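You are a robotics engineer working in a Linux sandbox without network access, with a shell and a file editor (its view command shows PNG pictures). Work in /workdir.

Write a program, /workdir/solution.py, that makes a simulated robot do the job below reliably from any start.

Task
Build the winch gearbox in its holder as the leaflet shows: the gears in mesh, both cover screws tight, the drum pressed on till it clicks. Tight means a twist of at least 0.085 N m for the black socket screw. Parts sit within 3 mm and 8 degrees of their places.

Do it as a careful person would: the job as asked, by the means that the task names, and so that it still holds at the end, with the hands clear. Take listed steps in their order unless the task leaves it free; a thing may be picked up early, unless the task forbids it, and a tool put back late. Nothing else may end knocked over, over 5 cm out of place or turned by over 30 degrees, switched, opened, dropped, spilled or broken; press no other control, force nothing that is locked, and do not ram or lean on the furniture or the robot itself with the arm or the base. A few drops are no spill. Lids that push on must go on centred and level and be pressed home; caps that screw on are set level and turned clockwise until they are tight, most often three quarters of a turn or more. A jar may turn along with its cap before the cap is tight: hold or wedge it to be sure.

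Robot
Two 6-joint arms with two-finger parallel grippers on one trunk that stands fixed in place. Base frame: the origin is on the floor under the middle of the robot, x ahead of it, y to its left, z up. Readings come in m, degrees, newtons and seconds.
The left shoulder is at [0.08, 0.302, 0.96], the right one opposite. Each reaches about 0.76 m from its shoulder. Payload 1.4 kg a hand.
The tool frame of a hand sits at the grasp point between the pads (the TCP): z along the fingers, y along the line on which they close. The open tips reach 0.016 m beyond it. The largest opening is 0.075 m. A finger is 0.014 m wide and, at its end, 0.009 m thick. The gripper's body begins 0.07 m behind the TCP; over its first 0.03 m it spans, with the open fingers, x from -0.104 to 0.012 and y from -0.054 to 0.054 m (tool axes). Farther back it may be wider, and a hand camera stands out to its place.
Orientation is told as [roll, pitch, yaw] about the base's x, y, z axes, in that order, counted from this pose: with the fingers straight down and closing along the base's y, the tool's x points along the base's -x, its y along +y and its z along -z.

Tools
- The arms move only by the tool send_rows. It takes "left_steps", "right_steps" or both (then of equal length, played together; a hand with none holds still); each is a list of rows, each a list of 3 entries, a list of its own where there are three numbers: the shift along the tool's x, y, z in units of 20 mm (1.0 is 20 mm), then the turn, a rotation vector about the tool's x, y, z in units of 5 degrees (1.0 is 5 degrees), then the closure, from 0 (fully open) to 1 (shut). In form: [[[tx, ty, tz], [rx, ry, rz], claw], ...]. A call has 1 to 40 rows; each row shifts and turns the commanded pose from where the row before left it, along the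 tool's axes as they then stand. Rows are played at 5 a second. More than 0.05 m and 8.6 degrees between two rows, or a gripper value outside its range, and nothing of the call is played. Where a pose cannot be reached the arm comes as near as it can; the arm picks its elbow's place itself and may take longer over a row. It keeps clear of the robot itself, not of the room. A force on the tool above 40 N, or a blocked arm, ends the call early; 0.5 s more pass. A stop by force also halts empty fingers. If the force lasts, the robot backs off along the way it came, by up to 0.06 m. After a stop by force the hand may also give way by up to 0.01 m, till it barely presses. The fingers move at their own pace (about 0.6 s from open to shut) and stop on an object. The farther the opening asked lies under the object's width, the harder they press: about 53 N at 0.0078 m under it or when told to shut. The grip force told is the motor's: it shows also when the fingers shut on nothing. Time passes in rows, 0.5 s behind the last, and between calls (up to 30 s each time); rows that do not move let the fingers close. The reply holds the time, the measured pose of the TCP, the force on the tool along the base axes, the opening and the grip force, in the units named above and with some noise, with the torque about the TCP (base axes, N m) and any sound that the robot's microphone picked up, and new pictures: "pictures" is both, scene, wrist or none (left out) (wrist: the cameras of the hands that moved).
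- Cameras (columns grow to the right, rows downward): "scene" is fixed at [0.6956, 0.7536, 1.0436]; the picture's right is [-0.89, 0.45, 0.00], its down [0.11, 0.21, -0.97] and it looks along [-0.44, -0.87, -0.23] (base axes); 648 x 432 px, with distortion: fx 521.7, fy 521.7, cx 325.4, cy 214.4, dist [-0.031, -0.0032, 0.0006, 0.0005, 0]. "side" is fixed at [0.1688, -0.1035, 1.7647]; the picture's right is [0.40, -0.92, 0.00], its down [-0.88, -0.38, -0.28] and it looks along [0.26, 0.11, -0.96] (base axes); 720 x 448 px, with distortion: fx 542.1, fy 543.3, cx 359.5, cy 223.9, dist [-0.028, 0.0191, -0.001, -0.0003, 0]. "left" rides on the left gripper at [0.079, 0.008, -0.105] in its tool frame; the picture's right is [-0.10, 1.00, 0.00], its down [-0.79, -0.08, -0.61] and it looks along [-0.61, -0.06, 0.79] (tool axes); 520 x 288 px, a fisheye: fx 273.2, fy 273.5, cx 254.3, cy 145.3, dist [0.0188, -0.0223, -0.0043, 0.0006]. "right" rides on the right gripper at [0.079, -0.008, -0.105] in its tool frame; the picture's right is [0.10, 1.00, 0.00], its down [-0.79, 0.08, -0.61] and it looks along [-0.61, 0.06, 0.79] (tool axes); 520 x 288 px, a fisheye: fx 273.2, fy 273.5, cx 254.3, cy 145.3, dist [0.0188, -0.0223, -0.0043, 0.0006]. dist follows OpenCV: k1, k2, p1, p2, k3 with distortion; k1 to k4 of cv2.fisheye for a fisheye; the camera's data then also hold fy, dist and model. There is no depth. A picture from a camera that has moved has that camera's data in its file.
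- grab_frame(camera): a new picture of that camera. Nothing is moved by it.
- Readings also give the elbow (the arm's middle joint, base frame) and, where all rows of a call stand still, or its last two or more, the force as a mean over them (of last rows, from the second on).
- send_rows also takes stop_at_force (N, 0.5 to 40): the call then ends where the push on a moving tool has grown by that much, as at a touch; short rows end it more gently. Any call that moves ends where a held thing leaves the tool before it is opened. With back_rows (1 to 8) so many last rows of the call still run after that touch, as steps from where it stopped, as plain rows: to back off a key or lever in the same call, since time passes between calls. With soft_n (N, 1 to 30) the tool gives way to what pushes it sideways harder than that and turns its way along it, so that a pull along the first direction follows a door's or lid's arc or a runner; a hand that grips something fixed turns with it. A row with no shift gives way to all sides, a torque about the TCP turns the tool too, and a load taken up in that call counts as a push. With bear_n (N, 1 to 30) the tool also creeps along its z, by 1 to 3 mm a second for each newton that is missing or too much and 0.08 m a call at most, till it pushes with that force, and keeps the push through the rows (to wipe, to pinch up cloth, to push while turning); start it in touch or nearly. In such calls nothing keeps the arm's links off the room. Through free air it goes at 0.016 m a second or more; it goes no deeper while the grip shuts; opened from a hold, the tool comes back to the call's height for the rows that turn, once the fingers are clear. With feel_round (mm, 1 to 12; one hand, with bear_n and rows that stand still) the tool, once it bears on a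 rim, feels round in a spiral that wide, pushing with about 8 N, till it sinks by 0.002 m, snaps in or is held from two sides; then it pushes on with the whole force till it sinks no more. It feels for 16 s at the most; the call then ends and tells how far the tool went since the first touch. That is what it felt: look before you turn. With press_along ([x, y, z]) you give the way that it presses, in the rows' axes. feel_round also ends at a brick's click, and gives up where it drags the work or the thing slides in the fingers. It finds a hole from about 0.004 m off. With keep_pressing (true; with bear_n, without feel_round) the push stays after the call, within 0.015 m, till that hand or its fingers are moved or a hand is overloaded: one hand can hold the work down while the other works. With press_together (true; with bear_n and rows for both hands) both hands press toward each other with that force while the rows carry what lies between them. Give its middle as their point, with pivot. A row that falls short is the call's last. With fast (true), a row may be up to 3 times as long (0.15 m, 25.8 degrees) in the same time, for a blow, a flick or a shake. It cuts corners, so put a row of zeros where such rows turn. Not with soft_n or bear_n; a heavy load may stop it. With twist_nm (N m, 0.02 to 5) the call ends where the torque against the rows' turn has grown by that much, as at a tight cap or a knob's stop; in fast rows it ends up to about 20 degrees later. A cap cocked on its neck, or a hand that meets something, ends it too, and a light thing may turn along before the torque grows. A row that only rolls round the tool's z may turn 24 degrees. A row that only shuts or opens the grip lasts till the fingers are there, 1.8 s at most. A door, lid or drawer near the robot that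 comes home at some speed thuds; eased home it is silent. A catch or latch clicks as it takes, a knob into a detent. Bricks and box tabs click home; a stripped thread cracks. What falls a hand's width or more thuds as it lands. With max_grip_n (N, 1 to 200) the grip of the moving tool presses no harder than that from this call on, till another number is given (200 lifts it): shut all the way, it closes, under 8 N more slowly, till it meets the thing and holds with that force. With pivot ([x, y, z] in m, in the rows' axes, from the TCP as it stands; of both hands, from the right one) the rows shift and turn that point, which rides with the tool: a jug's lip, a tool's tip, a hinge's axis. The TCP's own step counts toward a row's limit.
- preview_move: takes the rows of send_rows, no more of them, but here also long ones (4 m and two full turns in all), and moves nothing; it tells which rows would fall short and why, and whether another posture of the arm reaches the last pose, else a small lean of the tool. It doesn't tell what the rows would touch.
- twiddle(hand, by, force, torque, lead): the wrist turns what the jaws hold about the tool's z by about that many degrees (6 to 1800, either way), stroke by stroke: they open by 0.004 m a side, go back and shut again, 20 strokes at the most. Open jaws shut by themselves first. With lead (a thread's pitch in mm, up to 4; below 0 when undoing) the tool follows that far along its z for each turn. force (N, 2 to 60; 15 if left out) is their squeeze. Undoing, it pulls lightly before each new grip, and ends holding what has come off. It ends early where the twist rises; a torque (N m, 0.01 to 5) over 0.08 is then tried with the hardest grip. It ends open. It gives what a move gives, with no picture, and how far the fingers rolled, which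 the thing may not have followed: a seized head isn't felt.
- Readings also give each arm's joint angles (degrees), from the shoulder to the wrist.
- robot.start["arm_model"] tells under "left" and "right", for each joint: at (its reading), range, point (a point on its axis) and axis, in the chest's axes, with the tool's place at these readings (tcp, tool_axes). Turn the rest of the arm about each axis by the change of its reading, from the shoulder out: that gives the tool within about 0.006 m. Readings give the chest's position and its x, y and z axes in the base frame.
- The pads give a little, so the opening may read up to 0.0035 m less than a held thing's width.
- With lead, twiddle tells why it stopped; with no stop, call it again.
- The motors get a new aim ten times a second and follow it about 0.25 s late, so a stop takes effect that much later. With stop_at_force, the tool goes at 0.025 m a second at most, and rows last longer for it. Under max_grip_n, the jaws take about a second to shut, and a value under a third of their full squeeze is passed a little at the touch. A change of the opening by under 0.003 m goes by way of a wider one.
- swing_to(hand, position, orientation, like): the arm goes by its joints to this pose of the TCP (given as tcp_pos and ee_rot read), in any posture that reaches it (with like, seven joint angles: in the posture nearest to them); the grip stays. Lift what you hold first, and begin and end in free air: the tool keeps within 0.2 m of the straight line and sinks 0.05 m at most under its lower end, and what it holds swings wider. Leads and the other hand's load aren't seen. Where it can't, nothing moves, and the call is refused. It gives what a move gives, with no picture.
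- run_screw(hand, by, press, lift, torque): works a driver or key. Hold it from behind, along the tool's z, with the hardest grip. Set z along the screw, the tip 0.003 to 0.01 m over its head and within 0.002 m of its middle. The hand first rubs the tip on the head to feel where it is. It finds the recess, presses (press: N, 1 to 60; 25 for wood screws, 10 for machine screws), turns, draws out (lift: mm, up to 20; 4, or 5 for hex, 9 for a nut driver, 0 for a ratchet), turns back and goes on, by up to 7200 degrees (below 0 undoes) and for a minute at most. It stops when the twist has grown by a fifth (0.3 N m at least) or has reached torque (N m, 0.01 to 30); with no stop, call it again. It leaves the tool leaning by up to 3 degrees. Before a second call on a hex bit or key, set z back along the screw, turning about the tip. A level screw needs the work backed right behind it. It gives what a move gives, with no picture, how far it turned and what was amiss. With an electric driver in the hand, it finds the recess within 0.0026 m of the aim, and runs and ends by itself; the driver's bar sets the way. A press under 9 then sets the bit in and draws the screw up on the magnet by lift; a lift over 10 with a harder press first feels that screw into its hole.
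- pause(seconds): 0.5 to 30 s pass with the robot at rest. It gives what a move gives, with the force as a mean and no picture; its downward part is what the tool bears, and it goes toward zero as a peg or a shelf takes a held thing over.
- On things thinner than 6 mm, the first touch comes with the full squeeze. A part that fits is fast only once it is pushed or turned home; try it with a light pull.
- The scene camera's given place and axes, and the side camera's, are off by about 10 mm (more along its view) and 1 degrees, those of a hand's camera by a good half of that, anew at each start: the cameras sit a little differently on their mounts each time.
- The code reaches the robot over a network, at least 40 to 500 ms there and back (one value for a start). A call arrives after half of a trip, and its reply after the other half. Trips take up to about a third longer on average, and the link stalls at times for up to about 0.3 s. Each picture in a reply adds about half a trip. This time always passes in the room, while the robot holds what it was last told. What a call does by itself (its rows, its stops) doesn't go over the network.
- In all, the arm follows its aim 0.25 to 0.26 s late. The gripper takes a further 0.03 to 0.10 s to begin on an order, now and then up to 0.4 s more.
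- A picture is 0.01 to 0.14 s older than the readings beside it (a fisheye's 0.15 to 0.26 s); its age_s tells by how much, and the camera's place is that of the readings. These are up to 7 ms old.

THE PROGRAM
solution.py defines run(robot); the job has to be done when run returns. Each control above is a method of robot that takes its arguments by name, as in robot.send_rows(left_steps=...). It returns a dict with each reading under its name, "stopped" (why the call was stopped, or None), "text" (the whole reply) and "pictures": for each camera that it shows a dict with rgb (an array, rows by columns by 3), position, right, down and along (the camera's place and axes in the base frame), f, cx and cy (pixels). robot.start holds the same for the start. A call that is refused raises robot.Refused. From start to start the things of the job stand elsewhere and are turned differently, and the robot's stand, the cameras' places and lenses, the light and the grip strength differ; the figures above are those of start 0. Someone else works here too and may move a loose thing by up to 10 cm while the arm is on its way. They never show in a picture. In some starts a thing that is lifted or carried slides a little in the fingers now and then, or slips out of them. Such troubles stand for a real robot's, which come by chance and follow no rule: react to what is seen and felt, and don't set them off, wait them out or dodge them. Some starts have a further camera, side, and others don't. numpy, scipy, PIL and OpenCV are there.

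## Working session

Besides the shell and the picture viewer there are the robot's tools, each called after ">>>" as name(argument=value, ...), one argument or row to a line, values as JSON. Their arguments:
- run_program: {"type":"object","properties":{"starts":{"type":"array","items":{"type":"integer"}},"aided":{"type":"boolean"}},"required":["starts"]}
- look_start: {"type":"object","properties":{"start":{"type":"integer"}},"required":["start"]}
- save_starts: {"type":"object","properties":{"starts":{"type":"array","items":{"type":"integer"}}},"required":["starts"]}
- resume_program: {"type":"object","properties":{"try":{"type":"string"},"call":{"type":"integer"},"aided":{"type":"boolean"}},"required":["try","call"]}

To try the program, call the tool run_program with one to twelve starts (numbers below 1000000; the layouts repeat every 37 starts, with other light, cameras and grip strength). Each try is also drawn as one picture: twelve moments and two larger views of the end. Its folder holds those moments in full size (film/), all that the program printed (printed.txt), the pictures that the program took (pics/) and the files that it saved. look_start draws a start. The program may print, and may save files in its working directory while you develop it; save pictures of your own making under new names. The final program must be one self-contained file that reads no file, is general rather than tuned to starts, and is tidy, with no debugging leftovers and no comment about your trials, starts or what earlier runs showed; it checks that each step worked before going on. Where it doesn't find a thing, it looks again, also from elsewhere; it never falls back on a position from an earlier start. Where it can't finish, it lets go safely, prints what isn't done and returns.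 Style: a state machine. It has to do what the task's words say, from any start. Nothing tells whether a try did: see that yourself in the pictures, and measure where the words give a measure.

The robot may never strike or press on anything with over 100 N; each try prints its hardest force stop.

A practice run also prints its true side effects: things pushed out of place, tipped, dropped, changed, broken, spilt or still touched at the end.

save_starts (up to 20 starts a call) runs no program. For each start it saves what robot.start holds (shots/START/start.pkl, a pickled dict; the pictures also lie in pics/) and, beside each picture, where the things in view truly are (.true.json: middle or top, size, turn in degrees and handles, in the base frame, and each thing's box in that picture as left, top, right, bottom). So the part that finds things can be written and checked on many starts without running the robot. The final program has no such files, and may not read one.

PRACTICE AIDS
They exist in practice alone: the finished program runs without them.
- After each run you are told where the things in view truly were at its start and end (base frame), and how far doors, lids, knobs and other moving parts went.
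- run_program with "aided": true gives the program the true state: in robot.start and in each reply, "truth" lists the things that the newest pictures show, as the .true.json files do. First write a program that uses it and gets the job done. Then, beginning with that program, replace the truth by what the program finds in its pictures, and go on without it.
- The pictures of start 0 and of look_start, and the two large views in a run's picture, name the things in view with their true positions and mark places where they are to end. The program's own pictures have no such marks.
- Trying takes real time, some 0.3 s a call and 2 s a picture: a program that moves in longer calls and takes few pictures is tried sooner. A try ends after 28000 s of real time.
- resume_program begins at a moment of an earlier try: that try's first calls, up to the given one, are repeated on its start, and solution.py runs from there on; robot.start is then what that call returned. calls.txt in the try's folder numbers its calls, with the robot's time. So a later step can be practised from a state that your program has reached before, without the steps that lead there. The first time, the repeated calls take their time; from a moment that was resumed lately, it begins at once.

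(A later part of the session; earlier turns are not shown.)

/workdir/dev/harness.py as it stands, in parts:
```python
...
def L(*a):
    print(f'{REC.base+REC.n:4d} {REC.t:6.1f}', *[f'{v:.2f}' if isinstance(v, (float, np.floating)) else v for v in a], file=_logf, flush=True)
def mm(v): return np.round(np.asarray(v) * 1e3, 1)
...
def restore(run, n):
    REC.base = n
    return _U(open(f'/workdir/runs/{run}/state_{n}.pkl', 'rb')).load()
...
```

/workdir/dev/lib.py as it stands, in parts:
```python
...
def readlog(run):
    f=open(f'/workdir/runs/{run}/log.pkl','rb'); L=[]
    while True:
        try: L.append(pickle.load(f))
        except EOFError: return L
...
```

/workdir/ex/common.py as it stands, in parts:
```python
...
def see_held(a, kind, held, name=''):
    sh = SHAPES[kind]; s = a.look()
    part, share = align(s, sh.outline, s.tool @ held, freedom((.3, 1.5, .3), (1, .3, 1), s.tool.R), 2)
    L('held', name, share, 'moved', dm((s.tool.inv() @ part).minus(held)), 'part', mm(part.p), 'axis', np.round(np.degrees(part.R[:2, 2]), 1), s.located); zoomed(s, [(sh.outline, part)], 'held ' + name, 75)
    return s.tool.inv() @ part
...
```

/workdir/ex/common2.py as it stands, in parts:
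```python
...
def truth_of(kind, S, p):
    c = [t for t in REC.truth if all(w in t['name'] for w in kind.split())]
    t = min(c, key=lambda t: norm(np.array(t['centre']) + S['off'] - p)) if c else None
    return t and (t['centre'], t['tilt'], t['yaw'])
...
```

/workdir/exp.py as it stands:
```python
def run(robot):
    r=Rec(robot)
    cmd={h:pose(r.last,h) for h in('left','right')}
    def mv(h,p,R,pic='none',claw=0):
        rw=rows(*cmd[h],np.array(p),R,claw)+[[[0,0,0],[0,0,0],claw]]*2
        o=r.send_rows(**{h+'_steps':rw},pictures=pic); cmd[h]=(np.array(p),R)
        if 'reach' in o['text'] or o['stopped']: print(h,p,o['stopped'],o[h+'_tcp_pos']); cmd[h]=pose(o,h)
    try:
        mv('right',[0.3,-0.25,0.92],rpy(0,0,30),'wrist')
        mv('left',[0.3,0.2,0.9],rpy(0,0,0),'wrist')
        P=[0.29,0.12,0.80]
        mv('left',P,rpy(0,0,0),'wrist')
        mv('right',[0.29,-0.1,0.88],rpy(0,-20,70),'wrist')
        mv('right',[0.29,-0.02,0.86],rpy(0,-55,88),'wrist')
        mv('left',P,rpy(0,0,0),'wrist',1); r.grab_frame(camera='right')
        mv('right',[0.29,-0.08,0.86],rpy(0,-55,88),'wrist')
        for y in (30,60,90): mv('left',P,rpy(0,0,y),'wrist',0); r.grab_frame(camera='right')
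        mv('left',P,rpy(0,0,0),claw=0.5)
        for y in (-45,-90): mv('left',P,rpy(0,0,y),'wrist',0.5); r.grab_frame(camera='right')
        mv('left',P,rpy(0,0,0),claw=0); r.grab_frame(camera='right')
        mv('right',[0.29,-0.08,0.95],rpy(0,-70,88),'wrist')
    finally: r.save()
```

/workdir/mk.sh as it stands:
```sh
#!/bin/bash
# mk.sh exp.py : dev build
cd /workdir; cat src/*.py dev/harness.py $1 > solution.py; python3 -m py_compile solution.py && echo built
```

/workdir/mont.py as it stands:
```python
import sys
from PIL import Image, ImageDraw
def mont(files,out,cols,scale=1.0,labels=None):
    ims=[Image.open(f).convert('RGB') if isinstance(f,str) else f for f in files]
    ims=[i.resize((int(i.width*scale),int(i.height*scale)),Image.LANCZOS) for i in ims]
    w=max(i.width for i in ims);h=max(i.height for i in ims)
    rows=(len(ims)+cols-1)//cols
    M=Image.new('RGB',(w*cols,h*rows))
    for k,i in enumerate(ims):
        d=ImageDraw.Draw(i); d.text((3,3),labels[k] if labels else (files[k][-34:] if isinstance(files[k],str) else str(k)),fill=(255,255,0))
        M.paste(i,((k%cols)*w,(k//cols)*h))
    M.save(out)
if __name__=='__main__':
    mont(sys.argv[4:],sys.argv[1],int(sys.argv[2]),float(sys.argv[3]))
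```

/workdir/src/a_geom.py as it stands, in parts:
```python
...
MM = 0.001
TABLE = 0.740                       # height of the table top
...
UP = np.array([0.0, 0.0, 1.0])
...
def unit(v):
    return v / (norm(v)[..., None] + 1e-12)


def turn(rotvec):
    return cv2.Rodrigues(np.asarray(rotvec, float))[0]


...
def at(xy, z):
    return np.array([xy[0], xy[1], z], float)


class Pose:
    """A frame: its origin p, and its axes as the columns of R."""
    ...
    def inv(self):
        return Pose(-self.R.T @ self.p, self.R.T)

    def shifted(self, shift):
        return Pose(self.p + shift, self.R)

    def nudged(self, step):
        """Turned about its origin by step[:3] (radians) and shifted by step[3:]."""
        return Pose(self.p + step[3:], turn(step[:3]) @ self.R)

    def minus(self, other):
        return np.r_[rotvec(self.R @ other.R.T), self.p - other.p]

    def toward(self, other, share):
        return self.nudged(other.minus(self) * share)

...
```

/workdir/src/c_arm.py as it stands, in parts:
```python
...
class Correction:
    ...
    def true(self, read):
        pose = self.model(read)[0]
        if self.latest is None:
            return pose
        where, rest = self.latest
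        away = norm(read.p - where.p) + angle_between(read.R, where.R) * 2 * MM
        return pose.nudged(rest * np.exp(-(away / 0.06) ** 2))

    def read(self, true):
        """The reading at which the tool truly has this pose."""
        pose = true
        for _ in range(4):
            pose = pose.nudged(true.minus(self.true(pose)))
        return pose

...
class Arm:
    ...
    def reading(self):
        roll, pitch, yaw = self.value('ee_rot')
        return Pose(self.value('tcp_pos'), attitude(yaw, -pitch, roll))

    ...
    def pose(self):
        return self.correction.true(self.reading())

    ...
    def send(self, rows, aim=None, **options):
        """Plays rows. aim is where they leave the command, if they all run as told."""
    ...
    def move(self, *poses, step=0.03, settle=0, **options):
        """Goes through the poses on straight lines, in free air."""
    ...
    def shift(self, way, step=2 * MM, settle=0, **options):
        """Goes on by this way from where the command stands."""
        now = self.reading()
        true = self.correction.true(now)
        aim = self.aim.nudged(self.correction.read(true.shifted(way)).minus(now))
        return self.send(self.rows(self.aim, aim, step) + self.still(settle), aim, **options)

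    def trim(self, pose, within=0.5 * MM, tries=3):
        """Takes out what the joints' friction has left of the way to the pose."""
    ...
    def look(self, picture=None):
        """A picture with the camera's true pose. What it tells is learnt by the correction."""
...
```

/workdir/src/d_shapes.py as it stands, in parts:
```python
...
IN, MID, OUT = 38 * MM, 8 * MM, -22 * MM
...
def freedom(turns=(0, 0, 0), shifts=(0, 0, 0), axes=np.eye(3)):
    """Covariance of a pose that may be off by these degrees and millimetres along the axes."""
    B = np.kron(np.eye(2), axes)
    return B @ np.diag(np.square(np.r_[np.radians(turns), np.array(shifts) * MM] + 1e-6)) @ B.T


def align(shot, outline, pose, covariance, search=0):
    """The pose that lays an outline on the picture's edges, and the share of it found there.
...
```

View /workdir/start0/pics/000_side.png

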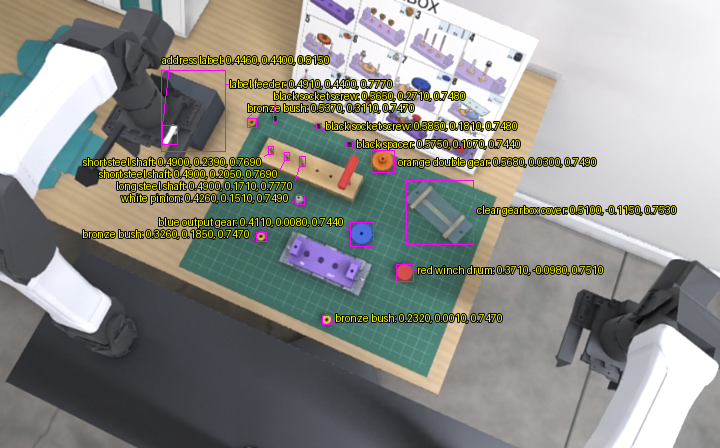

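View /workdir/start0/pics/000_scene.png

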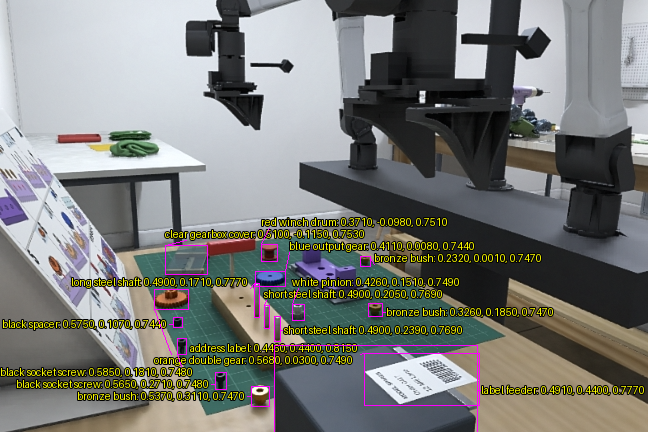

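```bash
cd /workdir && ls runs/ && cat runs/015_start0/log.txt | head -120; cat ex/e8.py
```

```text
003_start0
004_start1
004_start2
004_start3
005_start0
006_start0
007_start0
008_start0
009_start0
010_start0
011_start0
012_start0
013_start0
014_start1
015_start0
016_start0
017_start0
  14    0.0 plan bush (np.float64(4.339476164368199), 'left', 10, -20, -40, 12, 12)
  22   47.7 moved
  22   47.7 plan bush (np.float64(4.3333430608027435), 'left', 10, -5, -40, 12, 12)
  28   59.3 bush at [346.2 282.9 740. ] 0.58 True tool off [-0.   0.2 -0.2 -0.2  0.1 -0.7]
  29   61.6 gripped [344.8 282.4 764.6] lag [-0.5 -1.1 -0.9] F [ 0.61 -0.12  0.49] T [-0.02, -0.01, -0.01] w 15.30 52.60
  31   63.3 held lifted 0.52 moved [ 0.  -0.3 -0.   0.2 -0.   0. ] part [345.9 282.8 769.7] axis [-0.3 -0. ] True
  33   67.7 held  0.53 moved [ 0.  -0.8 -0.  -0.1  0.  -0.4] part [319.6  67.2 767.1] axis [-0.8  0.1] True
  38   73.3 held  0.53 moved [ 0.   0.1 -0.   0.2 -0.  -0.1] part [320.5  69.8 757.8] axis [-0.1 -0.2] True
  41   77.5 hover [319.7  68.2 782.1] lag [ 0.  -0.2 -1.4] F [-0.8  0.8 -0.5] T [-0.02, -0.03, 0.0] w 15.30 53.00
  41   77.5    miss [ 0.1 -0.   0.1 -0.1 -0.4 -0.1]
  41   77.5 == checkpoint hover bush
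  42   79.9    STOP stopped in row 8 (left hand): the force on the tool changed by as much as was asked; the c
  42   79.9    touch [319.7  68.  755.2] [ 0.1 -0.1  1.3] ([0.33, 0.059, 0.761], 1, 58.0)
  43   97.5    TXT t: 97.5 | the left tool went since the first touch: [0.0003, 0.0003, -0.0001]
  43   97.5    felt [320.4  69.4 754.4] [-0.1   0.07  9.88] ([0.33, 0.059, 0.761], 2, 58.0)
  44   99.1    STOP stopped in row 4 (left hand): the force on the tool changed by as much as was asked; the c
  44   99.1    down [320.4  68.9 754.8] [-2.4  1.3  2.3] ([0.33, 0.059, 0.762], 2, 58.0)
  44   99.1    TXT t: 99.1 | stopped in row 4 (left hand): the force on the tool changed by as much as was asked; the commanded pose now lies on the row's line, as far along as the tool got
  45   99.1 held down 0.52 moved [-0.  -0.3  0.   0.1 -0.1 -0.3] part [320.4  69.6 755.6] axis [-0.3  1.2] True
  46  101.3    TXT t: 101.3
  48  103.1 seated bush [320.3  68.1 752.2] [ 1.1 -0.9] 0.23
  48  103.1    end [318.1  71.2 781.8] [ 0.1 -0.3 -1.5] ([0.331, 0.058, 0.759], 24, 55.0)
  48  103.1 == checkpoint bush
  48  103.1 plan bush (np.float64(8.917290502205583), 'left', 0, -55, -90, 12, 5)
  54  112.4 bush at [221.8  11.6 740. ] 0.55 True tool off [ 0.5 -0.   0.2 -0.3  1.5 -0.7]
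  55  114.7 gripped [222.2  10.6 763.6] lag [-0.3  2.  -1.1] F [ 0.72 -1.84  1.36] T [0.07, 0.03, 0.02] w 15.20 53.00
  57  116.4 held lifted 0.42 moved [ 0.   0.3  0.  -0.8  0.1 -0.2] part [222.7  11.5 767.5] axis [ 0.1 -0.3] True
  59  120.3 held  0.47 moved [ 0.   0.5 -0.  -0.   0.   0.3] part [318.9 100.3 766.5] axis [-0.3 -1. ] True
  64  125.8 held  0.37 moved [ 0.   1.1 -0.  -0.1  0.1  0.2] part [320.  100.6 755.8] axis [ 0.1 -1.2] True
  67  129.8 hover [320.4  98.6 782.1] lag [-1.1  1.4 -1.3] F [ 2.2 -1.4 -0.2] T [0.02, 0.0, 0.0] w 15.20 52.90
  67  129.8    miss [ 0.3 -0.1  0.   0.3 -0.4  0.2]
  67  129.8 == checkpoint hover bush
  68  132.4    free [321.1  97.8 752.2] [-0.9  0.4  1.2] ([0.33, 0.089, 0.76], 2, -45.0)
  69  134.7    STOP stopped in row 6 (left hand): the force on the tool changed by as much as was asked; the c
  69  134.7    down [321.5  98.6 747.9] [-0.9 -0.6  1.8] ([0.331, 0.089, 0.755], 2, -45.0)
  69  134.7    TXT t: 134.7 | stopped in row 6 (left hand): the force on the tool changed by as much as was asked; the commanded pose now lies on the row's line, as far along as the tool got
  70  134.7 held down 0.27 moved [ 0.  -0.3 -0.   0.1  0.   0. ] part [321.2  99.1 748.4] axis [-0.6  0.1] True
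  71  137.0    TXT t: 137.0
  73  138.8 seated bush [320.3  98.2 748.5] [1.3 0. ] 0.26
  73  138.8    end [320.5  98.5 776.2] [-0.2  0.  -2.6] ([0.331, 0.089, 0.755], 0, -45.0)
  73  138.8 == checkpoint bush
  73  138.8 plan bush (np.float64(6.105614195050167), 'left', 30, 5, -90, 12, 12)
  80  151.9 bush at [527.6 321.3 740. ] 0.62 True tool off [ 0.2  0.2  0.2 -0.8  1.2 -1.1]
  81  154.1 gripped [522.9 321.2 766.7] lag [ 1.1 -1.3 -2.5] F [-1.15  0.23 -0.38] T [-0.03, -0.03, -0.04] w 15.20 52.70
  83  155.8 held lifted 0.59 moved [-0.   0.9  0.  -0.8  0.  -0.6] part [526.5 322.3 768.8] axis [1.1 0.1] True
  85  161.0 held  0.64 moved [-0.  -0.8  0.  -0.  -0.1 -0.2] part [321.9  38.6 765.1] axis [-0.3  0.8] True
  90  166.8 held  0.62 moved [-0.  -0.6  0.   0.2  0.  -0.2] part [321.7  40.3 756.7] axis [-0.2  0.5] True
  93  170.9 hover [320.2  42.9 784.1] lag [ 0.6 -1.6 -0.2] F [-1.   1.5  1. ] T [0.04, 0.05, -0.02] w 15.20 53.20
  93  170.9    miss [ 0.   0.2 -0.3 -0.1  0.2  0.5]
  93  170.9 == checkpoint hover bush
  94  173.2    STOP stopped in row 7 (left hand): the force on the tool changed by as much as was asked; the c
  94  173.2    touch [319.5  38.7 755.4] [-0.3 -0.3  2.5] ([0.329, 0.029, 0.762], 1, -46.0)
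  95  190.7    TXT t: 190.7 | the left tool went since the first touch: [0.0004, 0.0005, -0.001]
  95  190.7    felt [320.3  38.3 753.3] [-0.7   1.35  9.96] ([0.331, 0.027, 0.761], 4, -47.0)
  96  192.2    STOP stopped in row 3 (left hand): the force on the tool changed by as much as was asked; the c
  96  192.2    down [320.4  36.3 754.3] [1.1 0.5 4.4] ([0.331, 0.027, 0.761], 6, -47.0)
  96  192.2    TXT t: 192.2 | stopped in row 3 (left hand): the force on the tool changed by as much as was asked; the commanded pose now lies on the row's line, as far along as the tool got
  97  192.2 held down 0.66 moved [ 0.  -1.  -0.  -0.1 -0.  -0.3] part [320.9  37.6 754.8] axis [-0.9  5.5] True
  98  194.4    TXT t: 194.4
 100  196.2 seated bush [320.3  38.2 748.5] [0.9 0.4] 0.37
 100  196.2    end [319.3  37.7 782.2] [-0.3 -0.4 -2.1] ([0.331, 0.029, 0.759], 23, -45.0)
 100  196.2 == checkpoint bush
 100  196.2 plan short shaft (np.float64(5.957650913804367), 'left', 10, -5, -85, 12, 5)
 105  207.7 short shaft at [480.7 249.1 748. ] 0.49 True tool off [ 0.5 -0.4  0.1  0.1  2.6  0.1]
 106  209.8 gripped [480.9 249.9 797.7] lag [0.1 0.7 0.5] F [-3.25  0.44  0.57] T [0.05, -0.02, -0.01] w 4.30 53.40
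 108  211.6 held lifted 0.77 moved [-0.1  0.   0.   0.4 -0.4  0.3] part [479.  250.3 775.3] axis [ 0.3 -0.2] True
 110  216.1 held  0.46 moved [ 0.1  0.4 -0.   0.9  0.   0.6] part [320.  100.3 770.4] axis [-0.2 -0.8] True
 115  221.5 held  0.36 moved [ 0.   0.2 -0.   0.2 -0.1  0.2] part [320.6  99.3 762.9] axis [ 0.1 -0.1] True
 118  225.6 hover [320.6  97.9 815.1] lag [ 0.1  0.2 -2. ] F [ 1.3 -0.7 -1.7] T [-0.02, -0.03, 0.0] w 4.40 53.00
 118  225.6    miss [ 0.1  0.1 -0.1 -0.1  0.5  0.5]
 118  225.6 == checkpoint hover short shaft
 119  228.1    STOP stopped in row 8 (left hand): the force on the tool changed by as much as was asked; the c
 119  228.1    touch [320.1  98.6 760.2] [-0.6 -0.9  0.4] ([0.33, 0.089, 0.783], 0, -168.0)
 120  246.9    TXT t: 246.9 | the left tool went since the first touch: [0.0004, 0.0005, -0.0001]
 120  246.9    felt [320.5  98.3 745.4] [-0.7   0.15  9.4 ] ([0.331, 0.088, 0.769], 1, -168.0)
 121  248.0    down [320.7  98.8 745.1] [-0.6  1.  12.9] ([0.331, 0.088, 0.769], 1, -168.0)
 121  248.0    TXT t: 248.0
 122  248.0 held down 0.33 moved [ 0.   0.2 -0.  -1.  -0.  -0.3] part [321.2  98.1 746.9] axis [-0.   0.5] True
 123  251.0    TXT t: 251.0
 125  252.8 seated short shaft [320.4  98.1 749.3] [-0.5  0.2] 0.29
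 125  252.8    end [320.7  99.4 770.3] [ 1.4 -0.1 -1.8] ([0.331, 0.088, 0.769], 0, -168.0)
 125  252.8 == checkpoint short shaft
 125  252.8 plan short shaft (np.float64(4.763809575632949), 'left', 10, -10, -45, 8, 12)
 132  266.7 short shaft at [480.3 215.3 748. ] 0.52 True tool off [ 0.3  0.   0.2  0.3  1.3 -1.3]
 133  268.9 gripped [480.1 214.7 796.9] lag [-0.5  1.5 -2.9] F [ 1.82 -0.35 -0.04] T [-0.01, -0.01, -0.01] w 4.70 52.90
 135  270.6 held lifted 0.58 moved [-0.1  0.1  0.   0.7 -0.1  0.7] part [478.9 216.6 775.7] axis [ 0.2 -0.2] True
 137  274.7 held  0.66 moved [ 0.   0.9 -0.   2.1 -0.2  1.1] part [318.7  70.4 768.4] axis [ 0.5 -1.4] True
 142  280.3 held  0.61 moved [ 0.1  0.9 -0.  -0.9 -0.   0.1] part [321.   68.1 762.5] axis [ 0.7 -0.7] True
 145  284.5 hover [319.7  68.6 814.1] lag [-0.1  1.  -3.1] F [ 2.2 -2.3 -1.5] T [0.0, 0.06, -0.01] w 4.70 52.90
 145  284.5    miss [ 0.   0.3  0.1 -0.4  0.1 -0.4]
 145  284.5 == checkpoint hover short shaft
 146  287.4    STOP stopped in row 8 (left hand): the force on the tool changed by as much as was asked; the c
 146  287.4    touch [318.3  67.8 757.3] [ 2.6 -1.7  0. ] ([0.33, 0.059, 0.782], 2, -125.0)
 147  290.4    down [319.3  67.1 745.7] [-0.7  0.4  0.9] ([0.331, 0.058, 0.77], 2, -125.0)
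 147  290.4    TXT t: 290.4
 148  290.4 held down 0.52 moved [-0.   0.3  0.   0.   0.1  0.3] part [320.2  68.8 746. ] axis [ 0.1 -0. ] True
 149  292.9    TXT t: 292.9
 151  294.6 seated short shaft [320.4  68.2 748.1] [0.3 0.7] 0.49
 151  294.6    end [320.7  67.3 773.4] [ 0.4 -0.1 -2. ] ([0.331, 0.058, 0.769], 0, -125.0)
 151  294.6 == checkpoint short shaft
 151  294.6 plan long shaft (np.float64(4.309651224611534), 'left', 10, -15, -45, 12, 12)
 156  307.4 long shaft at [480.7 181.6 748. ] 0.64 True tool off [ 0.  -0.1 -0.1 -0.2  1.  -0.6]
 157  309.6 gripped [479.8 182.1 810.1] lag [0.4 0.  0.9] F [-0.56  0.11  1.05] T [-0.01, 0.04, -0.01] w 4.50 52.80
 159  311.3 held lifted 0.75 moved [-0.1  0.1  0.   0.1 -0.1  0.3] part [479.9 182.5 775. ] axis [ 0.2 -0.2] True
 161  315.4 held  0.75 moved [ 0.2  1.1 -0.   0.9 -0.2  0.5] part [320.5  38.6 773.4] axis [ 0.5 -0.9] True
 166  320.9 held  0.70 moved [ 0.   0.3 -0.  -1.2 -0.2 -0.5] part [321.3  40.2 762.1] axis [ 0.2 -0.7] True
 169  324.9 hover [319.3  40.2 825.4] lag [ 0.2  1.5 -1.6] F [ 3.2 -2.7 -1. ] T [0.06, 0.01, 0.01] w 4.50 53.00
 169  324.9    miss [ 0.2 -0.1 -0.   0.7 -0.3 -0.4]
 169  324.9 == checkpoint hover long shaft
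 170  327.0    STOP stopped in row 6 (left hand): the force on the tool changed by as much as was asked; the c
 170  327.0    touch [320.9  38.5 761.9] [ 2.7 -3.1  0.7] ([0.33, 0.032, 0.79], 1, -119.0)
 171  344.0    STOP stopped in row 5 (left hand): it sank and bears again, or is held from two sides; the comm
 171  344.0    TXT t: 344.0 | the left tool went since the first touch: [-0.0016, -0.004, -0.0133] | stopped in row 5 (left hand): it sank and bears again, or is held from two sides; the commanded pose is now the measured one
 171  344.0    felt [319.6  34.7 748.5] [-0.74  1.46  9.25] ([0.329, 0.027, 0.777], 2, -118.0)
 172  345.7    STOP stopped in row 4 (left hand): the force on the tool changed by as much as was asked; the c
 172  345.7    down [319.3  34.4 748.5] [-1.   1.8 -0.6] ([0.329, 0.027, 0.777], 2, -118.0)
 172  345.7    TXT t: 345.7 | stopped in row 4 (left hand): the force on the tool changed by as much as was asked; the commanded pose now lies on the row's line, as far along as the tool got
 173  345.7 held down 0.65 moved [-0.1 -0.3  0.   0.6  0.2  0.4] part [319.8  36.7 747.4] axis [-0.8  0.1] True
 174  348.0    TXT t: 348.0
 176  349.7 seated long shaft [319.8  37.8 747.1] [-0.1 -1.1] 0.56
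def dev_main(robot):
    S = restore('011_start0', 14); world0(S)
    for kind, y, entry, seat in (('bush', MID, 756, 748), ('bush', IN, 756, 748), ('bush', OUT, 756, 748), ('short shaft', IN, 761.5, 748), ('short shaft', MID, 761.5, 748), ('long shaft', OUT, 761.5, 748), ('spacer', OUT, 806, 761.5)):
        fit(S, first(S, kind), y, entry, seat)
```

```bash
cd /workdir && cat runs/016_start0/log.txt | cut -c1-150 | head -60; cat runs/017_start0/log.txt | cut -c1-150 | head -70; ls -la --time-style=full-iso runs/017_start0 | head -30
```

```text
  46   86.8 A [ 0.6  0.8 -0.6] 5.00 -> [ 0.6  0.5 -0.6] 5.60 -1.00 9.30 
  53  100.3 B [1.1 0.6 0.2] 9.40 -> [1.5 0.3 0.5] 7.90 0.10 9.90 
  60  113.7 C [ 1.   0.2 -0. ] 9.30 -> [ 0.8  0.6 -0.6] 14.30 -1.20 16.30 
  67  127.2 D [ 0.9  0.5 -0.1] 6.70 -> [ 1.   1.2 -0.9] 13.60 -1.20 15.70 
  69  128.7 held  0.39 moved [ 0.   0.3 -0.   0.1  0.1 -0.1] part [320.9  70.1 756.6] axis [ 0.2 -0.7] True
  70  128.7 case [320.7  59.9 740. ] 0.77
  76  142.2 A [0.6 0.7 0.1] 4.00 -> [ 0.3  0.8 -0.2] 8.20 -0.70 9.50 
  83  155.6 B [-0.2  0.9 -0.4] 6.90 -> [-1.   0.7 -4.7] 0.50 -6.20 5.00 IN
  90  169.3 C [ 0.5  1.9 -0.3] 7.80 -> [ 0.3  2.2 -1.1] 10.70 -1.70 18.90 
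  97  182.8 D [ 0.1  1.3 -0.1] 4.20 -> [ 0.4  2.2 -0.9] 10.30 -1.40 14.80 
  99  184.4 held  0.45 moved [ 0.  -1.1 -0.   0.1  0.1 -0.2] part [320.6  70.8 756.7] axis [-1.   0.1] True
 100  184.4 case [320.6  60.1 740. ] 0.75
 106  197.9 A [-0.8  0.4 -0.1] 3.30 -> [-1.2  1.2 -1.5] 4.60 -1.90 9.20 
 113  211.6 B [-1.   0.5 -1.3] 3.50 -> [-2.1  0.4 -5.9] 5.10 -6.80 9.20 IN
 120  225.4 C [-0.4  0.5 -0.1] 5.10 -> [-0.4  1.1 -0.5] 10.10 -1.00 14.50 
 127  238.9 D [-0.9  1.1 -0.4] 7.30 -> [-1.2  0.5 -5.2] 0.70 -6.10 5.30 IN
 129  240.8 held  0.39 moved [ 0.  -0.2 -0.   0.4  0.1 -0.2] part [319.3  69.2 759.7] axis [-0.1  0.2] True
 130  240.8 case [320.6  60.  740. ] 0.75
 136  254.4 A [-0.6 -1.  -0.1] 6.70 -> [-0.3 -0.4  0.1] 4.10 -0.40 8.10 
 143  267.8 B [-1.6 -0.8 -0.2] 8.60 -> [-2.5 -0.4 -1.4] 7.20 -1.70 9.00 
 150  281.5 C [-1.2 -0.6 -0. ] 6.90 -> [-1.2 -0.3 -1.1] 12.90 -1.40 14.30 
 157  295.0 D [-1.5 -0.6 -0.7] 2.10 -> [-1.   0.5 -1.7] 7.70 -2.10 12.00 
 159  296.6 held  0.51 moved [-0.  -0.9  0.  -0.5 -0.2 -0.2] part [320.1  68.6 756.8] axis [-0.7  0.3] True
 160  296.6 case [320.6  59.7 740. ] 0.75
 166  310.0 A [ 1.6 -2.2  0. ] 9.30 -> [ 1.2 -1.9  0.2] 6.50 -0.10 7.80 
 173  323.1 B [-0.3 -1.2 -0.1] 6.10 -> [-1.1 -0.5 -0.8] 4.30 -1.50 8.00 
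 180  336.7 C [ 0.3 -1.7  0.2] 8.00 -> [ 0.3 -0.5 -0.8] 12.70 -1.10 15.20 
 187  350.3 D [-0.5 -0.6 -0.2] 7.60 -> [-1.5 -0.  -1.7] 9.60 -2.20 15.20 
 189  351.8 held  0.46 moved [-0.  -0.8  0.  -0.4 -0.   0.2] part [320.2  68.2 755.8] axis [-0.7  0.2] True
 190  351.8 case [320.6  59.6 740. ] 0.74
 196  365.4 A [ 1.7 -1.4  0.3] 6.50 -> [ 1.3 -1.4  0.4] 5.60 -0.10 8.40 
 203  378.7 B [ 0.7 -0.4  0.1] 5.70 -> [-0.9  0.2 -1.5] 7.90 -2.10 11.30 
 210  392.2 C [ 1.6 -1.1 -0.1] 8.70 -> [ 1.3 -0.1 -0.9] 14.70 -1.70 17.90 
 217  405.9 D [ 1.9 -2.   0.2] 5.60 -> [ 1.  -0.4 -0.9] 13.10 -1.20 16.90 
 219  407.4 held  0.32 moved [-0.  -0.7  0.   0.5  0.1 -0.1] part [321.2  68.2 757. ] axis [-1.1  0.2] True
 220  407.4 case [320.6  59.6 740. ] 0.76
  46   99.3 E [ 1.2  0.8 -0.3] 3.80 -> [-0.2 -0.6 -1.5] [-1.23  0.63  9.92] -1.80 14.10  99.30
  53  125.3 F [ 1.6 -0.8 -0.6] 2.10 -> [-0.5 -4.5 -0.5] [-1.77  1.55  7.35] -0.80 10.50  24.50
  60  143.2 G [ 0.6 -2.7 -0.6] 3.20 -> [ 0.1 -3.2 -0.7] [-4.3  4.9  3.3] -1.10 8.90  16.60
  67  157.2 H [ 5.2 -5.8  1.4] 6.90 -> [ 5.6 -5.2 -0.3] [-3.2  0.3 14. ] -0.60 17.20  12.40
  70  159.7 held  0.45 moved [ 0.   0.2 -0.  -0.2  0.1  0.3] part [323.1  66.1 762.5] axis [-0.3  1.1] True
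  71  159.7 case [320.2  60.6 740. ] 0.79
  77  185.8 E [ 0.7  0.8 -1.5] 1.70 -> [-0.1 -0.1 -2.4] [-1.02  0.63  9.98] -2.90 13.70  26.10
  84  212.1 F [1.1 0.3 0.7] 1.00 -> [-0.7  2.4 -6.7] [-0.18  0.2   6.93] -7.10 11.50 IN 24.80
  91  230.2 G [ 1.5  0.3 -0.5] 5.10 -> [ 1.4  0.5 -0.7] [-2.1  2.3  4.8] -1.20 9.30  16.40
  98  244.2 H [ 2.4 -0.4 -0.2] 8.10 -> [ 3.6 -0.3 -1.2] [-2.2  1.5 12.1] -1.40 15.00  12.40
 101  246.9 held  0.46 moved [ 0.  -0.  -0.   0.1  0.2  0. ] part [320.6  70.5 761.8] axis [-0.7 -0.2] True
 102  246.9 case [320.4  60.2 740. ] 0.73
 105  260.7    STOP stopped in row 5 (left hand): it sank and bears again, or is held from two sides; the comm
 106  262.2 E [-0.1  0.9 -0.7] 1.60 -> [-1.8  0.8 -6.4] [-0.73  0.87  9.26] -6.90 7.60 IN 15.30
 112  288.0 F [-1.2  1.3 -1.2] 0.80 -> [-2.6 -2.9 -6.9] [-0.15  0.48  7.04] -7.60 12.40 IN 24.00
 119  306.2 G [-4.7 -0.4 -0.3] 5.30 -> [-5.  -0.7 -0.5] [-1.7  3.1  6.5] -1.00 11.40  16.40
 126  319.9 H [ 2.3 -3.5 -0.4] 8.20 -> [ 2.7 -3.1 -1.3] [-1.6  1.6 12. ] -1.60 16.90  12.10
 129  322.5 held  0.54 moved [ 0.   0.  -0.  -0.1 -0.  -0.3] part [320.9  66.6 762.2] axis [-0.2  0.5] True
 130  322.5 case [320.1  59.7 740. ] 0.78
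 136  348.2 E [-1.9  0.2  0.1] 4.00 -> [-1.7  0.1 -1.5] [-0.55  0.44  9.88] -1.80 12.80  25.70
 143  374.2 F [-1.4 -0.4 -0.4] 1.20 -> [-3.2 -3.3 -0.9] [-0.05  0.71  7.2 ] -1.30 11.40  24.50
 150  392.3 G [-6.4 -4.7  0.1] 4.90 -> [-6.8 -5.1 -0.4] [-2.1  2.8  9.8] -0.60 11.80  16.60
 157  406.0 H [-1.8 -6.4 -0.7] 16.20 -> [-0.3 -7.1 -1. ] [-2.8  2.1 14.8] -1.50 20.00  12.30
 160  408.7 held  0.52 moved [-0.   1.9  0.   0.1 -0.1 -0.5] part [318.6  61.  761.4] axis [1.7 0.4] True
 161  408.7 case [320.3  59.6 740. ] 0.83
 166  421.9    STOP stopped in row 5 (left hand): it sank and bears again, or is held from two sides; the comm
 167  423.5 E [-0.1 -1.1 -0.6] 3.10 -> [-0.  -1.6 -5.7] [-0.13  0.58  9.09] -6.30 7.40 IN 14.80
 171  434.7    STOP stopped in row 5 (left hand): it sank and bears again, or is held from two sides; the comm
 172  436.3 F [-0.1 -0.2 -0.7] 4.50 -> [ 0.5 -1.2 -5.7] [0.15 0.15 6.56] -6.10 6.90 IN 11.10
 179  454.5 G [-0.3 -1.4 -0.5] 0.10 -> [ 0.5 -1.8 -2.8] [-1.6  2.9  0.3] -3.70 0.50 IN 16.40
 186  468.2 H [ 1.  -2.3 -0.6] 3.70 -> [ 2.2 -1.8 -1.2] [-2.7  3.1  9.7] -1.70 14.80  12.20
 189  470.9 held  0.56 moved [-0.   1.6  0.   0.1 -0.1  0.1] part [318.5  68.3 761.9] axis [ 0.9 -1.5] True
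 190  470.9 case [319.9  60.2 740. ] 0.79
 196  497.5 E [ 1.3 -0.8 -0.6] 2.10 -> [ 1.5 -1.2 -6.9] [-1.01  0.52  9.72] -7.40 13.50 IN 26.60
 203  523.2 F [-1.   2.1 -0.1] 8.30 -> [-1.5 -0.8 -0.5] [-0.05 -0.57  7.19] -1.00 11.00  24.00
 210  540.8 G [ 0.9 -1.  -1.2] 0.80 -> [ 0.6 -1.3 -4.1] [-2.   1.9 -0.1] -5.00 1.20 IN 16.10
 217  554.6 H [ 3.5 -4.3  0.2] 7.40 -> [ 4.8 -4.6 -0. ] [-1.7  2.1  9.8] -0.80 14.50  12.00
 220  557.1 held  0.58 moved [ 0.   1.4 -0.   0.3 -0.   0. ] part [321.4  68.3 762.3] axis [ 0.5 -0.6] True
 221  557.1 case [320.5  60.2 740. ] 0.76
total 7940
drwxr-xr-x  4 agent agent    4096 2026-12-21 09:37:35.165833756 +0000 .
drwxr-xr-x 19 agent agent    4096 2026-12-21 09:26:43.725811304 +0000 ..
-rw-r--r--  1 agent agent    4727 1970-01-01 00:00:00.000000000 +0000 calls.txt
drwxr-xr-x  2 agent agent    4096 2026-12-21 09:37:35.149833755 +0000 film
-rw-r--r--  1 agent agent 1509779 1970-01-01 00:00:00.000000000 +0000 film.png
-rw-r--r--  1 agent agent 5779415 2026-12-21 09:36:57.117832445 +0000 log.pkl
-rw-r--r--  1 agent agent    3479 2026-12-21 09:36:57.233832449 +0000 log.txt
-rw-r--r--  1 agent agent  122331 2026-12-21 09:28:41.250901629 +0000 my_0070_0.png
-rw-r--r--  1 agent agent  125171 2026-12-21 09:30:10.325818425 +0000 my_0101_1.png
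-rw-r--r--  1 agent agent  124959 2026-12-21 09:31:24.109820968 +0000 my_0129_2.png
-rw-r--r--  1 agent agent  126913 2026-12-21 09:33:47.977825926 +0000 my_0160_3.png
-rw-r--r--  1 agent agent  124595 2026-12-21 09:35:07.733828675 +0000 my_0189_4.png
-rw-r--r--  1 agent agent  125270 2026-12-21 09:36:54.757832363 +0000 my_0220_5.png
drwxr-xr-x  2 agent agent    4096 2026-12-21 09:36:57.110665251 +0000 pics
-rw-r--r--  1 agent agent       0 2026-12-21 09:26:45.105811352 +0000 printed.txt
-rw-r--r--  1 agent agent   52159 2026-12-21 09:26:43.736159215 +0000 solution.py
```

```bash
cd /workdir && cat > ex/e11.py <<'EOF'
def route(a, held, poses, **k):
    """commands the held part through true poses, keeping the present lag"""
    rows = []; aim = a.aim
    for p in poses:
        g = a.correction.read(p @ held.inv()).nudged(a.bias); rows += a.rows(aim, g, .05); aim = g
    return a.send(rows, aim, **k)
def poise(a, held, pose):
    g = pose @ held.inv(); a.move(g.shifted(UP * .002), g, step=.004); a.trim(g, .4 * MM, 3)
    a.bias = a.aim.minus(a.reading())
def dev_main(robot):
    S = restore('015_start0', 41); a, held = S['held']
    P = lambda z: S['case'] @ np.array([0, MID, z * MM - TABLE]); R = (a.pose @ held).R
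    back = unit(at(a.pose.R[:, 0], 0)); side = np.cross(UP, back)
    def st(): return f"{mm((a.pose @ held).p - P(756))} {np.round(a.force)}"
    for t in range(6):
        ang = t * 1.05 + .3; off = np.array([np.cos(ang), np.sin(ang), 0]) * 1.0 * MM
        for name in ('T1', 'T2', 'W', 'X'):
            t0 = REC.t; out = []
            if name[0] == 'T':
                u = -back if name == 'T1' else side; ax = np.cross(UP, u)
                G = lambda e, z, al: Pose(P(756 + z) + off + u * e * MM, turn(ax * np.radians(al)) @ R)
                al = 15
                poise(a, held, G(-2.5, 3.2, al))
                route(a, held, [G(-2.5, z, al) for z in (1, -1, -2.2)] + [G(-2.5 + k * .75, -2.2 - k * .2, al) for k in range(1, 9)]); out.append(st())
                route(a, held, [G(3.5 - k * .25, -3.8 - k * .25, al * (1 - k / 8)) for k in range(1, 9)]); out.append(st())
                route(a, held, [G(1.5 - k * .5, -5.8 - k * .3, 0) for k in range(1, 4)]); out.append(st())
            else:
                G = lambda z, rv=(0, 0, 0): Pose(P(756 + z) + off, turn(np.radians(rv)) @ R)
                poise(a, held, G(1.8)); route(a, held, [G(z) for z in (0, -1.5, -2.7)]); out.append(st())
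                if name == 'W':
                    route(a, held, [G(-2.7 - k * .06, 7 * min(1, k / 3, (32 - k) / 4) * np.array([np.cos(k * .785), np.sin(k * .785), 0])) for k in range(1, 33)]); out.append(st())
                    route(a, held, [G(-5.5)]); out.append(st())
                else:
                    route(a, held, [G(-2.7 - k * .5) for k in range(1, 9)]); out.append(st())
                    route(a, held, [G(-6.7, (0, 0, y)) for y in (7, 14, 7, 0, -7, -14, -7, 0)]); out.append(st())
            z = (a.pose @ held).p[2]
            L(name, ' > '.join(out), 'IN' if z < .7522 else '', truth_of('bush', S, P(756)))
            a.shift(UP * (.762 - (a.correction.true(a.aim) @ held).p[2]), step=.004); a.aim = a.aim.toward(a.reading(), .5)
            a.move(Pose(P(761), R) @ held.inv())
            held = see_held(a, 'bush', held)
        s = a.look(); S['case'], sh = align(s, case_outline, S['case'], freedom((0, 0, .5), (1, 1, 0))); L('case', mm(S['case'].p), sh)
EOF
./mk.sh "ex/common.py ex/common2.py ex/e11.py"
```

```text
built
```

>>> resume_program(
  try="runs/015_start0",
  call=41,
  aided=true,
)

```text
start 0: the program ran to its end; ended at 464 s after 235 calls; force stops 0; side effects: gb bush1 is still touched; picture: runs/018_start0/film.png
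truly, at the start (base frame, m): bronze bush middle [0.326, 0.185, 0.747], turned 90.0 degrees; short steel shaft middle [0.49, 0.239, 0.769], turned -90.0 degrees; bronze bush middle [0.232, 0.001, 0.747], turned -10.0 degrees; short steel shaft middle [0.49, 0.205, 0.769], turned -90.0 degrees; bronze bush middle [0.537, 0.311, 0.747], turned 48.0 degrees; long steel shaft middle [0.49, 0.171, 0.777], turned -90.0 degrees; black spacer middle [0.575, 0.107, 0.744], turned 117.0 degrees; orange double gear middle [0.568, 0.03, 0.749], turned 2.0 degrees; white pinion middle [0.426, 0.151, 0.749], turned -76.0 degrees; blue output gear middle [0.411, 0.008, 0.744], turned -174.0 degrees; clear gearbox cover middle [0.51, -0.115, 0.753], turned -111.0 degrees; black socket screw middle [0.585, 0.181, 0.748], turned -102.0 degrees; black socket screw middle [0.565, 0.271, 0.748], turned -16.0 degrees; red winch drum middle [0.371, -0.098, 0.751], turned -134.0 degrees; address label middle [0.446, 0.44, 0.815], turned -90.0 degrees; label feeder middle [0.491, 0.44, 0.777], turned -90.0 degrees
truly, at the end (base frame, m): bronze bush middle [0.332, 0.057, 0.766], turned 65.0 degrees; short steel shaft middle [0.49, 0.239, 0.769], turned -90.0 degrees; bronze bush middle [0.232, 0.001, 0.747], turned -10.0 degrees; short steel shaft middle [0.49, 0.205, 0.769], turned -90.0 degrees; bronze bush middle [0.537, 0.311, 0.747], turned 48.0 degrees; long steel shaft middle [0.49, 0.171, 0.777], turned -90.0 degrees; black spacer middle [0.575, 0.107, 0.744], turned 117.0 degrees; orange double gear middle [0.568, 0.03, 0.749], turned 2.0 degrees; white pinion middle [0.426, 0.151, 0.749], turned -76.0 degrees; blue output gear middle [0.411, 0.008, 0.744], turned -174.0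 degrees; clear gearbox cover middle [0.51, -0.115, 0.753], turned -111.0 degrees; black socket screw middle [0.585, 0.181, 0.748], turned -102.0 degrees; black socket screw middle [0.565, 0.271, 0.748], turned -16.0 degrees; red winch drum middle [0.371, -0.098, 0.751], turned -134.0 degrees; purple gearbox case middle [0.33, 0.05, 0.763], turned -90.0 degrees; red-handled hex key middle [0.49, 0.069, 0.789], turned -90.0 degrees
```

```bash
cd /workdir && grep -v held runs/018_start0/log.txt | cut -c11-220 | sed 's/  */ /g'; grep held runs/018_start0/log.txt | cut -c11-150 | sed 's/  */ /g' | head -8
```

```text
3 T1 [-0.7 0.9 0.1] [-3. 3. 6.] > [-0.8 -0.9 -5.9] [ 1. -1. 1.] > [-0.4 -0.5 -6.2] [ 3. -2. 2.] IN ([0.33, 0.058, 0.755], 1, 59.0)
1 T2 [0.9 2.6 0.4] [-1. 1. 8.] > [ 1.2 3.3 -0.4] [ 1. -1. 13.] > [ 1.3 3.6 -0.6] [-3. 1. 14.] ([0.331, 0.061, 0.762], 4, 59.0)
8 W [-0.3 0.2 -1.1] [0. 0. 6.] > [ 0.2 0.1 -4.6] [ 1. -1. -0.] > [ 0. 0.1 -4.8] [-0. 0. 1.] IN ([0.33, 0.059, 0.757], 3, 59.0)
8 X [ 1. 0.3 -0.3] [-0. 1. 4.] > [-0. 0.8 -1.6] [ 1. -0. 14.] > [-0.5 0.9 -5.9] [-0. 0. 1.] IN ([0.331, 0.059, 0.756], 5, 61.0)
7 case [320.6 60.5 740. ] 0.82
7 T1 [-1.6 1.8 -1.1] [-4. 4. 5.] > [-1.4 2.6 -1.3] [ 2. -2. 13.] > [-2. 2.3 -1.7] [ 3. -2. 16.] ([0.33, 0.06, 0.761], 2, 62.0)
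9 T2 [0.2 1.5 0.2] [-0. 1. 7.] > [ 0.6 3.2 -0.6] [ 2. -1. 12.] > [ 0.6 3.6 -1.1] [ 0. -0. 14.] ([0.332, 0.06, 0.762], 6, 63.0)
6 W [-0.2 1.4 -1.8] [-1. -0. 1.] > [-0.3 1. -4.7] [-3. 2. -1.] > [-0.5 1.2 -5.2] [-2. 1. 1.] IN ([0.331, 0.059, 0.757], 5, 63.0)
7 X [0.3 1.4 0.2] [ 1. -1. 8.] > [ 0.1 1.7 -0.9] [-2. 1. 15.] > [-0.5 2.2 -5.9] [-3. 2. 6.] IN ([0.33, 0.059, 0.756], 7, 62.0)
6 case [320.7 60.6 740. ] 0.82
4 T1 [-1.3 1.1 -3.3] [-5. 4. 0.] > [-1.6 -0.5 -5.4] [ 4. -2. 4.] > [-1.9 -0.4 -5.6] [ 3. -2. 5.] IN ([0.331, 0.058, 0.756], 6, 63.0)
4 T2 [-0.2 0.1 -0.3] [-2. 2. 4.] > [-0.2 2.2 -1. ] [-2. 1. 9.] > [ 0. 2.5 -1.3] [-2. 2. 10.] ([0.331, 0.059, 0.762], 7, 63.0)
9 W [-0.9 0.8 -2.2] [-0. -0. 2.] > [-0.1 0.1 -4.8] [-0. -0. 0.] > [-0.2 0.2 -5.1] [-1. 0. 0.] IN ([0.331, 0.058, 0.756], 6, 63.0)
1 X [-1.1 0.5 -0.4] [ 0. -1. 6.] > [-1.5 0.4 -2. ] [-2. 1. 11.] > [-1.5 0.4 -5.7] [-2. 3. 2.] IN ([0.33, 0.059, 0.756], 7, 63.0)
0 case [320.7 60.6 740. ] 0.79
5 T1 [-2.3 1.4 -0.8] [-3. 2. 4.] > [-3.4 0.9 -0.9] [ 3. -3. 14.] > [-3. 0.6 -5.7] [0. 1. 4.] IN ([0.33, 0.059, 0.756], 6, 64.0)
4 T2 [-0.5 0.3 0.2] [-2. 3. 7.] > [-0.5 2.4 -0.7] [ 1. -2. 12.] > [-0.2 2.7 -0.9] [-2. 1. 13.] ([0.332, 0.06, 0.762], 7, 64.0)
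4 W [-1.2 -1. -0. ] [-0. -0. 3.] > [-0.4 -0.7 -2.6] [-3. 3. 2.] > [-0.6 -0.6 -3.1] [-3. 2. 1.] ([0.33, 0.058, 0.758], 6, 64.0)
0 X [-0.7 -1. -0.9] [-3. 3. 6.] > [-1.1 -0.7 -1.6] [-1. 0. 12.] > [-0.8 0.5 -5.7] [-2. 3. 4.] IN ([0.331, 0.059, 0.756], 6, 64.0)
0 case [320.7 60.5 740. ] 0.81
7 T1 [-1.9 0.1 -1.9] [-5. 5. 0.] > [-1.6 -0.9 -6.2] [2. 0. 1.] > [-2. -1.1 -6.1] [ 3. -2. 1.] IN ([0.331, 0.058, 0.756], 5, 64.0)
9 T2 [-0.4 0.9 0.2] [ 2. -2. 6.] > [-0.5 2.4 -0.7] [ 1. -2. 13.] > [-0.3 3. -1.1] [-2. 1. 12.] ([0.332, 0.06, 0.762], 6, 64.0)
8 W [-0.2 -0.8 -0. ] [-1. -0. 6.] > [-0.8 -0.4 -1.2] [-1. 1. 8.] > [-1. -0.6 -1.5] [-1. 2. 10.] ([0.331, 0.057, 0.761], 6, 64.0)
1 X [-0.4 -1.7 0.2] [0. 0. 6.] > [-0.8 -0.8 -0.7] [ 2. -2. 13.] > [-1.4 -0.2 -5.9] [-3. 2. 1.] IN ([0.331, 0.058, 0.756], 5, 63.0)
0 case [320.7 59.7 740. ] 0.81
1 T1 [-0.8 0.5 -1.9] [-5. 3. 1.] > [-0.8 -0.6 -6. ] [ 3. -3. 3.] > [-0.8 0. -6. ] [ 3. -3. 3.] IN ([0.331, 0.057, 0.756], 4, 64.0)
2 T2 [-0.5 0.2 0.2] [-1. 2. 8.] > [-0.7 1.9 -0.6] [ 1. -1. 13.] > [-0.5 2.8 -0.8] [-0. -0. 13.] ([0.332, 0.059, 0.762], 6, 64.0)
9 W [ 0. -1.1 0.7] [-2. 1. 5.] > [-0.6 0.2 -0.3] [ 1. -1. 8.] > [-0.6 0.3 -0.4] [ 1. -0. 8.] ([0.331, 0.057, 0.761], 5, 64.0)
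0 X [ 0.8 -0.4 0.5] [ 2. -2. 9.] > [ 0. -0.2 -0.1] [-0. 1. 14.] > [-1.7 2.6 -1. ] [-2. 2. 13.] ([0.331, 0.059, 0.762], 7, 64.0)
9 case [320.6 59.8 740. ] 0.79
3 held 0.57 moved [ 0. -1.3 -0. -0. 0.1 -0.3] part [320.5 70.2 760.4] axis [-0.7 0.5] True
0 held 0.59 moved [-0. -0.5 0. -0.2 0.1 0. ] part [319.5 69.5 761.3] axis [-0.4 -0.3] True
6 held 0.56 moved [-0. -0.8 0. 0.1 -0.1 -0.2] part [319.4 69.1 761.4] axis [-0.9 0.2] True
7 held 0.48 moved [ 0. -1.3 -0. 0.3 0.1 -0.1] part [320.5 69.5 761.9] axis [-0.9 0.7] True
6 held 0.46 moved [ 0. 0.9 -0. -0.3 0. 0.2] part [321.2 71.1 761.8] axis [ 0.8 -0.7] True
8 held 0.47 moved [ 0. -0.5 -0. 0.2 0. -0. ] part [320.5 70.1 761.3] axis [-0.9 -0.1] True
4 held 0.35 moved [-0. -0. 0. 0. -0.1 -0.2] part [320.8 69.3 762. ] axis [-0.1 0.1] True
6 held 0.44 moved [ 0. -0.7 -0. -0.2 -0. -0. ] part [320.6 69.2 761.6] axis [-0.8 0.1] True
```

```bash
cd /workdir && cat > /tmp/t.py <<'EOF'
exec(open('/workdir/dev/lib.py').read())
L=readlog('018_start0')
k=0
for i,(n,kw,o) in enumerate(L):
    if 'left_ee_rot' in o: last=o
    if n=='grab_frame' and 'truth' in o:
        b=[t for t in o['truth'] if 'bush' in t['name'] and abs(t['centre'][0]-.33)<.01 and abs(t['centre'][1]-.058)<.01]
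        r,p,y=last['left_ee_rot']
        if b: print(i,'tool',r,p,y,'bush',b[0]['centre'],b[0]['tilt'])
print(b[0])
EOF
python3 /tmp/t.py; ls runs/018_start0/my_* | wc -l; python3 mont.py /tmp/m.png 4 1 $(ls runs/018_start0/my_* | sed -n '1p;6p;14p;24p')
```

```text
10 tool -1.5 -10.3 -41.1 bush [0.331, 0.059, 0.766] 1
18 tool -1.2 -9.0 -41.0 bush [0.33, 0.059, 0.767] 3
28 tool -1.3 -8.9 -41.2 bush [0.33, 0.058, 0.767] 3
38 tool -1.6 -7.9 -40.9 bush [0.332, 0.058, 0.767] 5
39 tool -1.6 -7.9 -40.9 bush [0.332, 0.058, 0.767] 5
49 tool -1.5 -6.6 -41.1 bush [0.332, 0.06, 0.767] 2
59 tool -1.0 -7.7 -41.0 bush [0.331, 0.059, 0.767] 6
68 tool -1.6 -7.1 -41.3 bush [0.332, 0.058, 0.767] 5
78 tool -1.2 -7.0 -41.5 bush [0.332, 0.058, 0.767] 8
79 tool -1.2 -7.0 -41.5 bush [0.332, 0.058, 0.767] 8
89 tool -1.7 -6.2 -41.1 bush [0.331, 0.057, 0.766] 7
99 tool -0.8 -6.0 -41.2 bush [0.332, 0.059, 0.766] 7
107 tool -1.7 -5.9 -41.1 bush [0.331, 0.057, 0.766] 6
117 tool -1.4 -6.1 -41.1 bush [0.331, 0.059, 0.767] 7
118 tool -1.4 -6.1 -41.1 bush [0.331, 0.059, 0.767] 7
126 tool -1.4 -5.5 -40.9 bush [0.332, 0.059, 0.766] 6
134 tool -1.2 -5.7 -40.7 bush [0.332, 0.057, 0.769] 7
144 tool -1.7 -4.7 -41.0 bush [0.332, 0.057, 0.768] 6
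154 tool -1.2 -4.8 -41.0 bush [0.331, 0.059, 0.767] 6
155 tool -1.2 -4.8 -41.0 bush [0.331, 0.059, 0.767] 6
165 tool -1.4 -4.3 -41.0 bush [0.331, 0.059, 0.767] 5
175 tool -1.2 -4.1 -40.9 bush [0.331, 0.057, 0.767] 6
184 tool -1.4 -3.6 -41.0 bush [0.332, 0.057, 0.766] 6
194 tool -1.5 -2.7 -40.8 bush [0.332, 0.058, 0.767] 5
195 tool -1.5 -2.7 -40.8 bush [0.332, 0.058, 0.767] 5
205 tool -1.7 -2.2 -40.9 bush [0.331, 0.059, 0.766] 5
215 tool -1.2 -2.4 -41.3 bush [0.332, 0.057, 0.767] 6
225 tool -1.4 -1.3 -41.2 bush [0.331, 0.056, 0.766] 6
234 tool -1.6 -0.8 -41.2 bush [0.332, 0.057, 0.766] 8
235 tool -1.6 -0.8 -41.2 bush [0.332, 0.057, 0.766] 8
{'name': 'bronze bush', 'centre': [0.332, 0.057, 0.766], 'size': [0.017, 0.017, 0.014], 'yaw': 65.0, 'tilt': 8, 'foot_top_z': [0.758, 0.774]}
24
```

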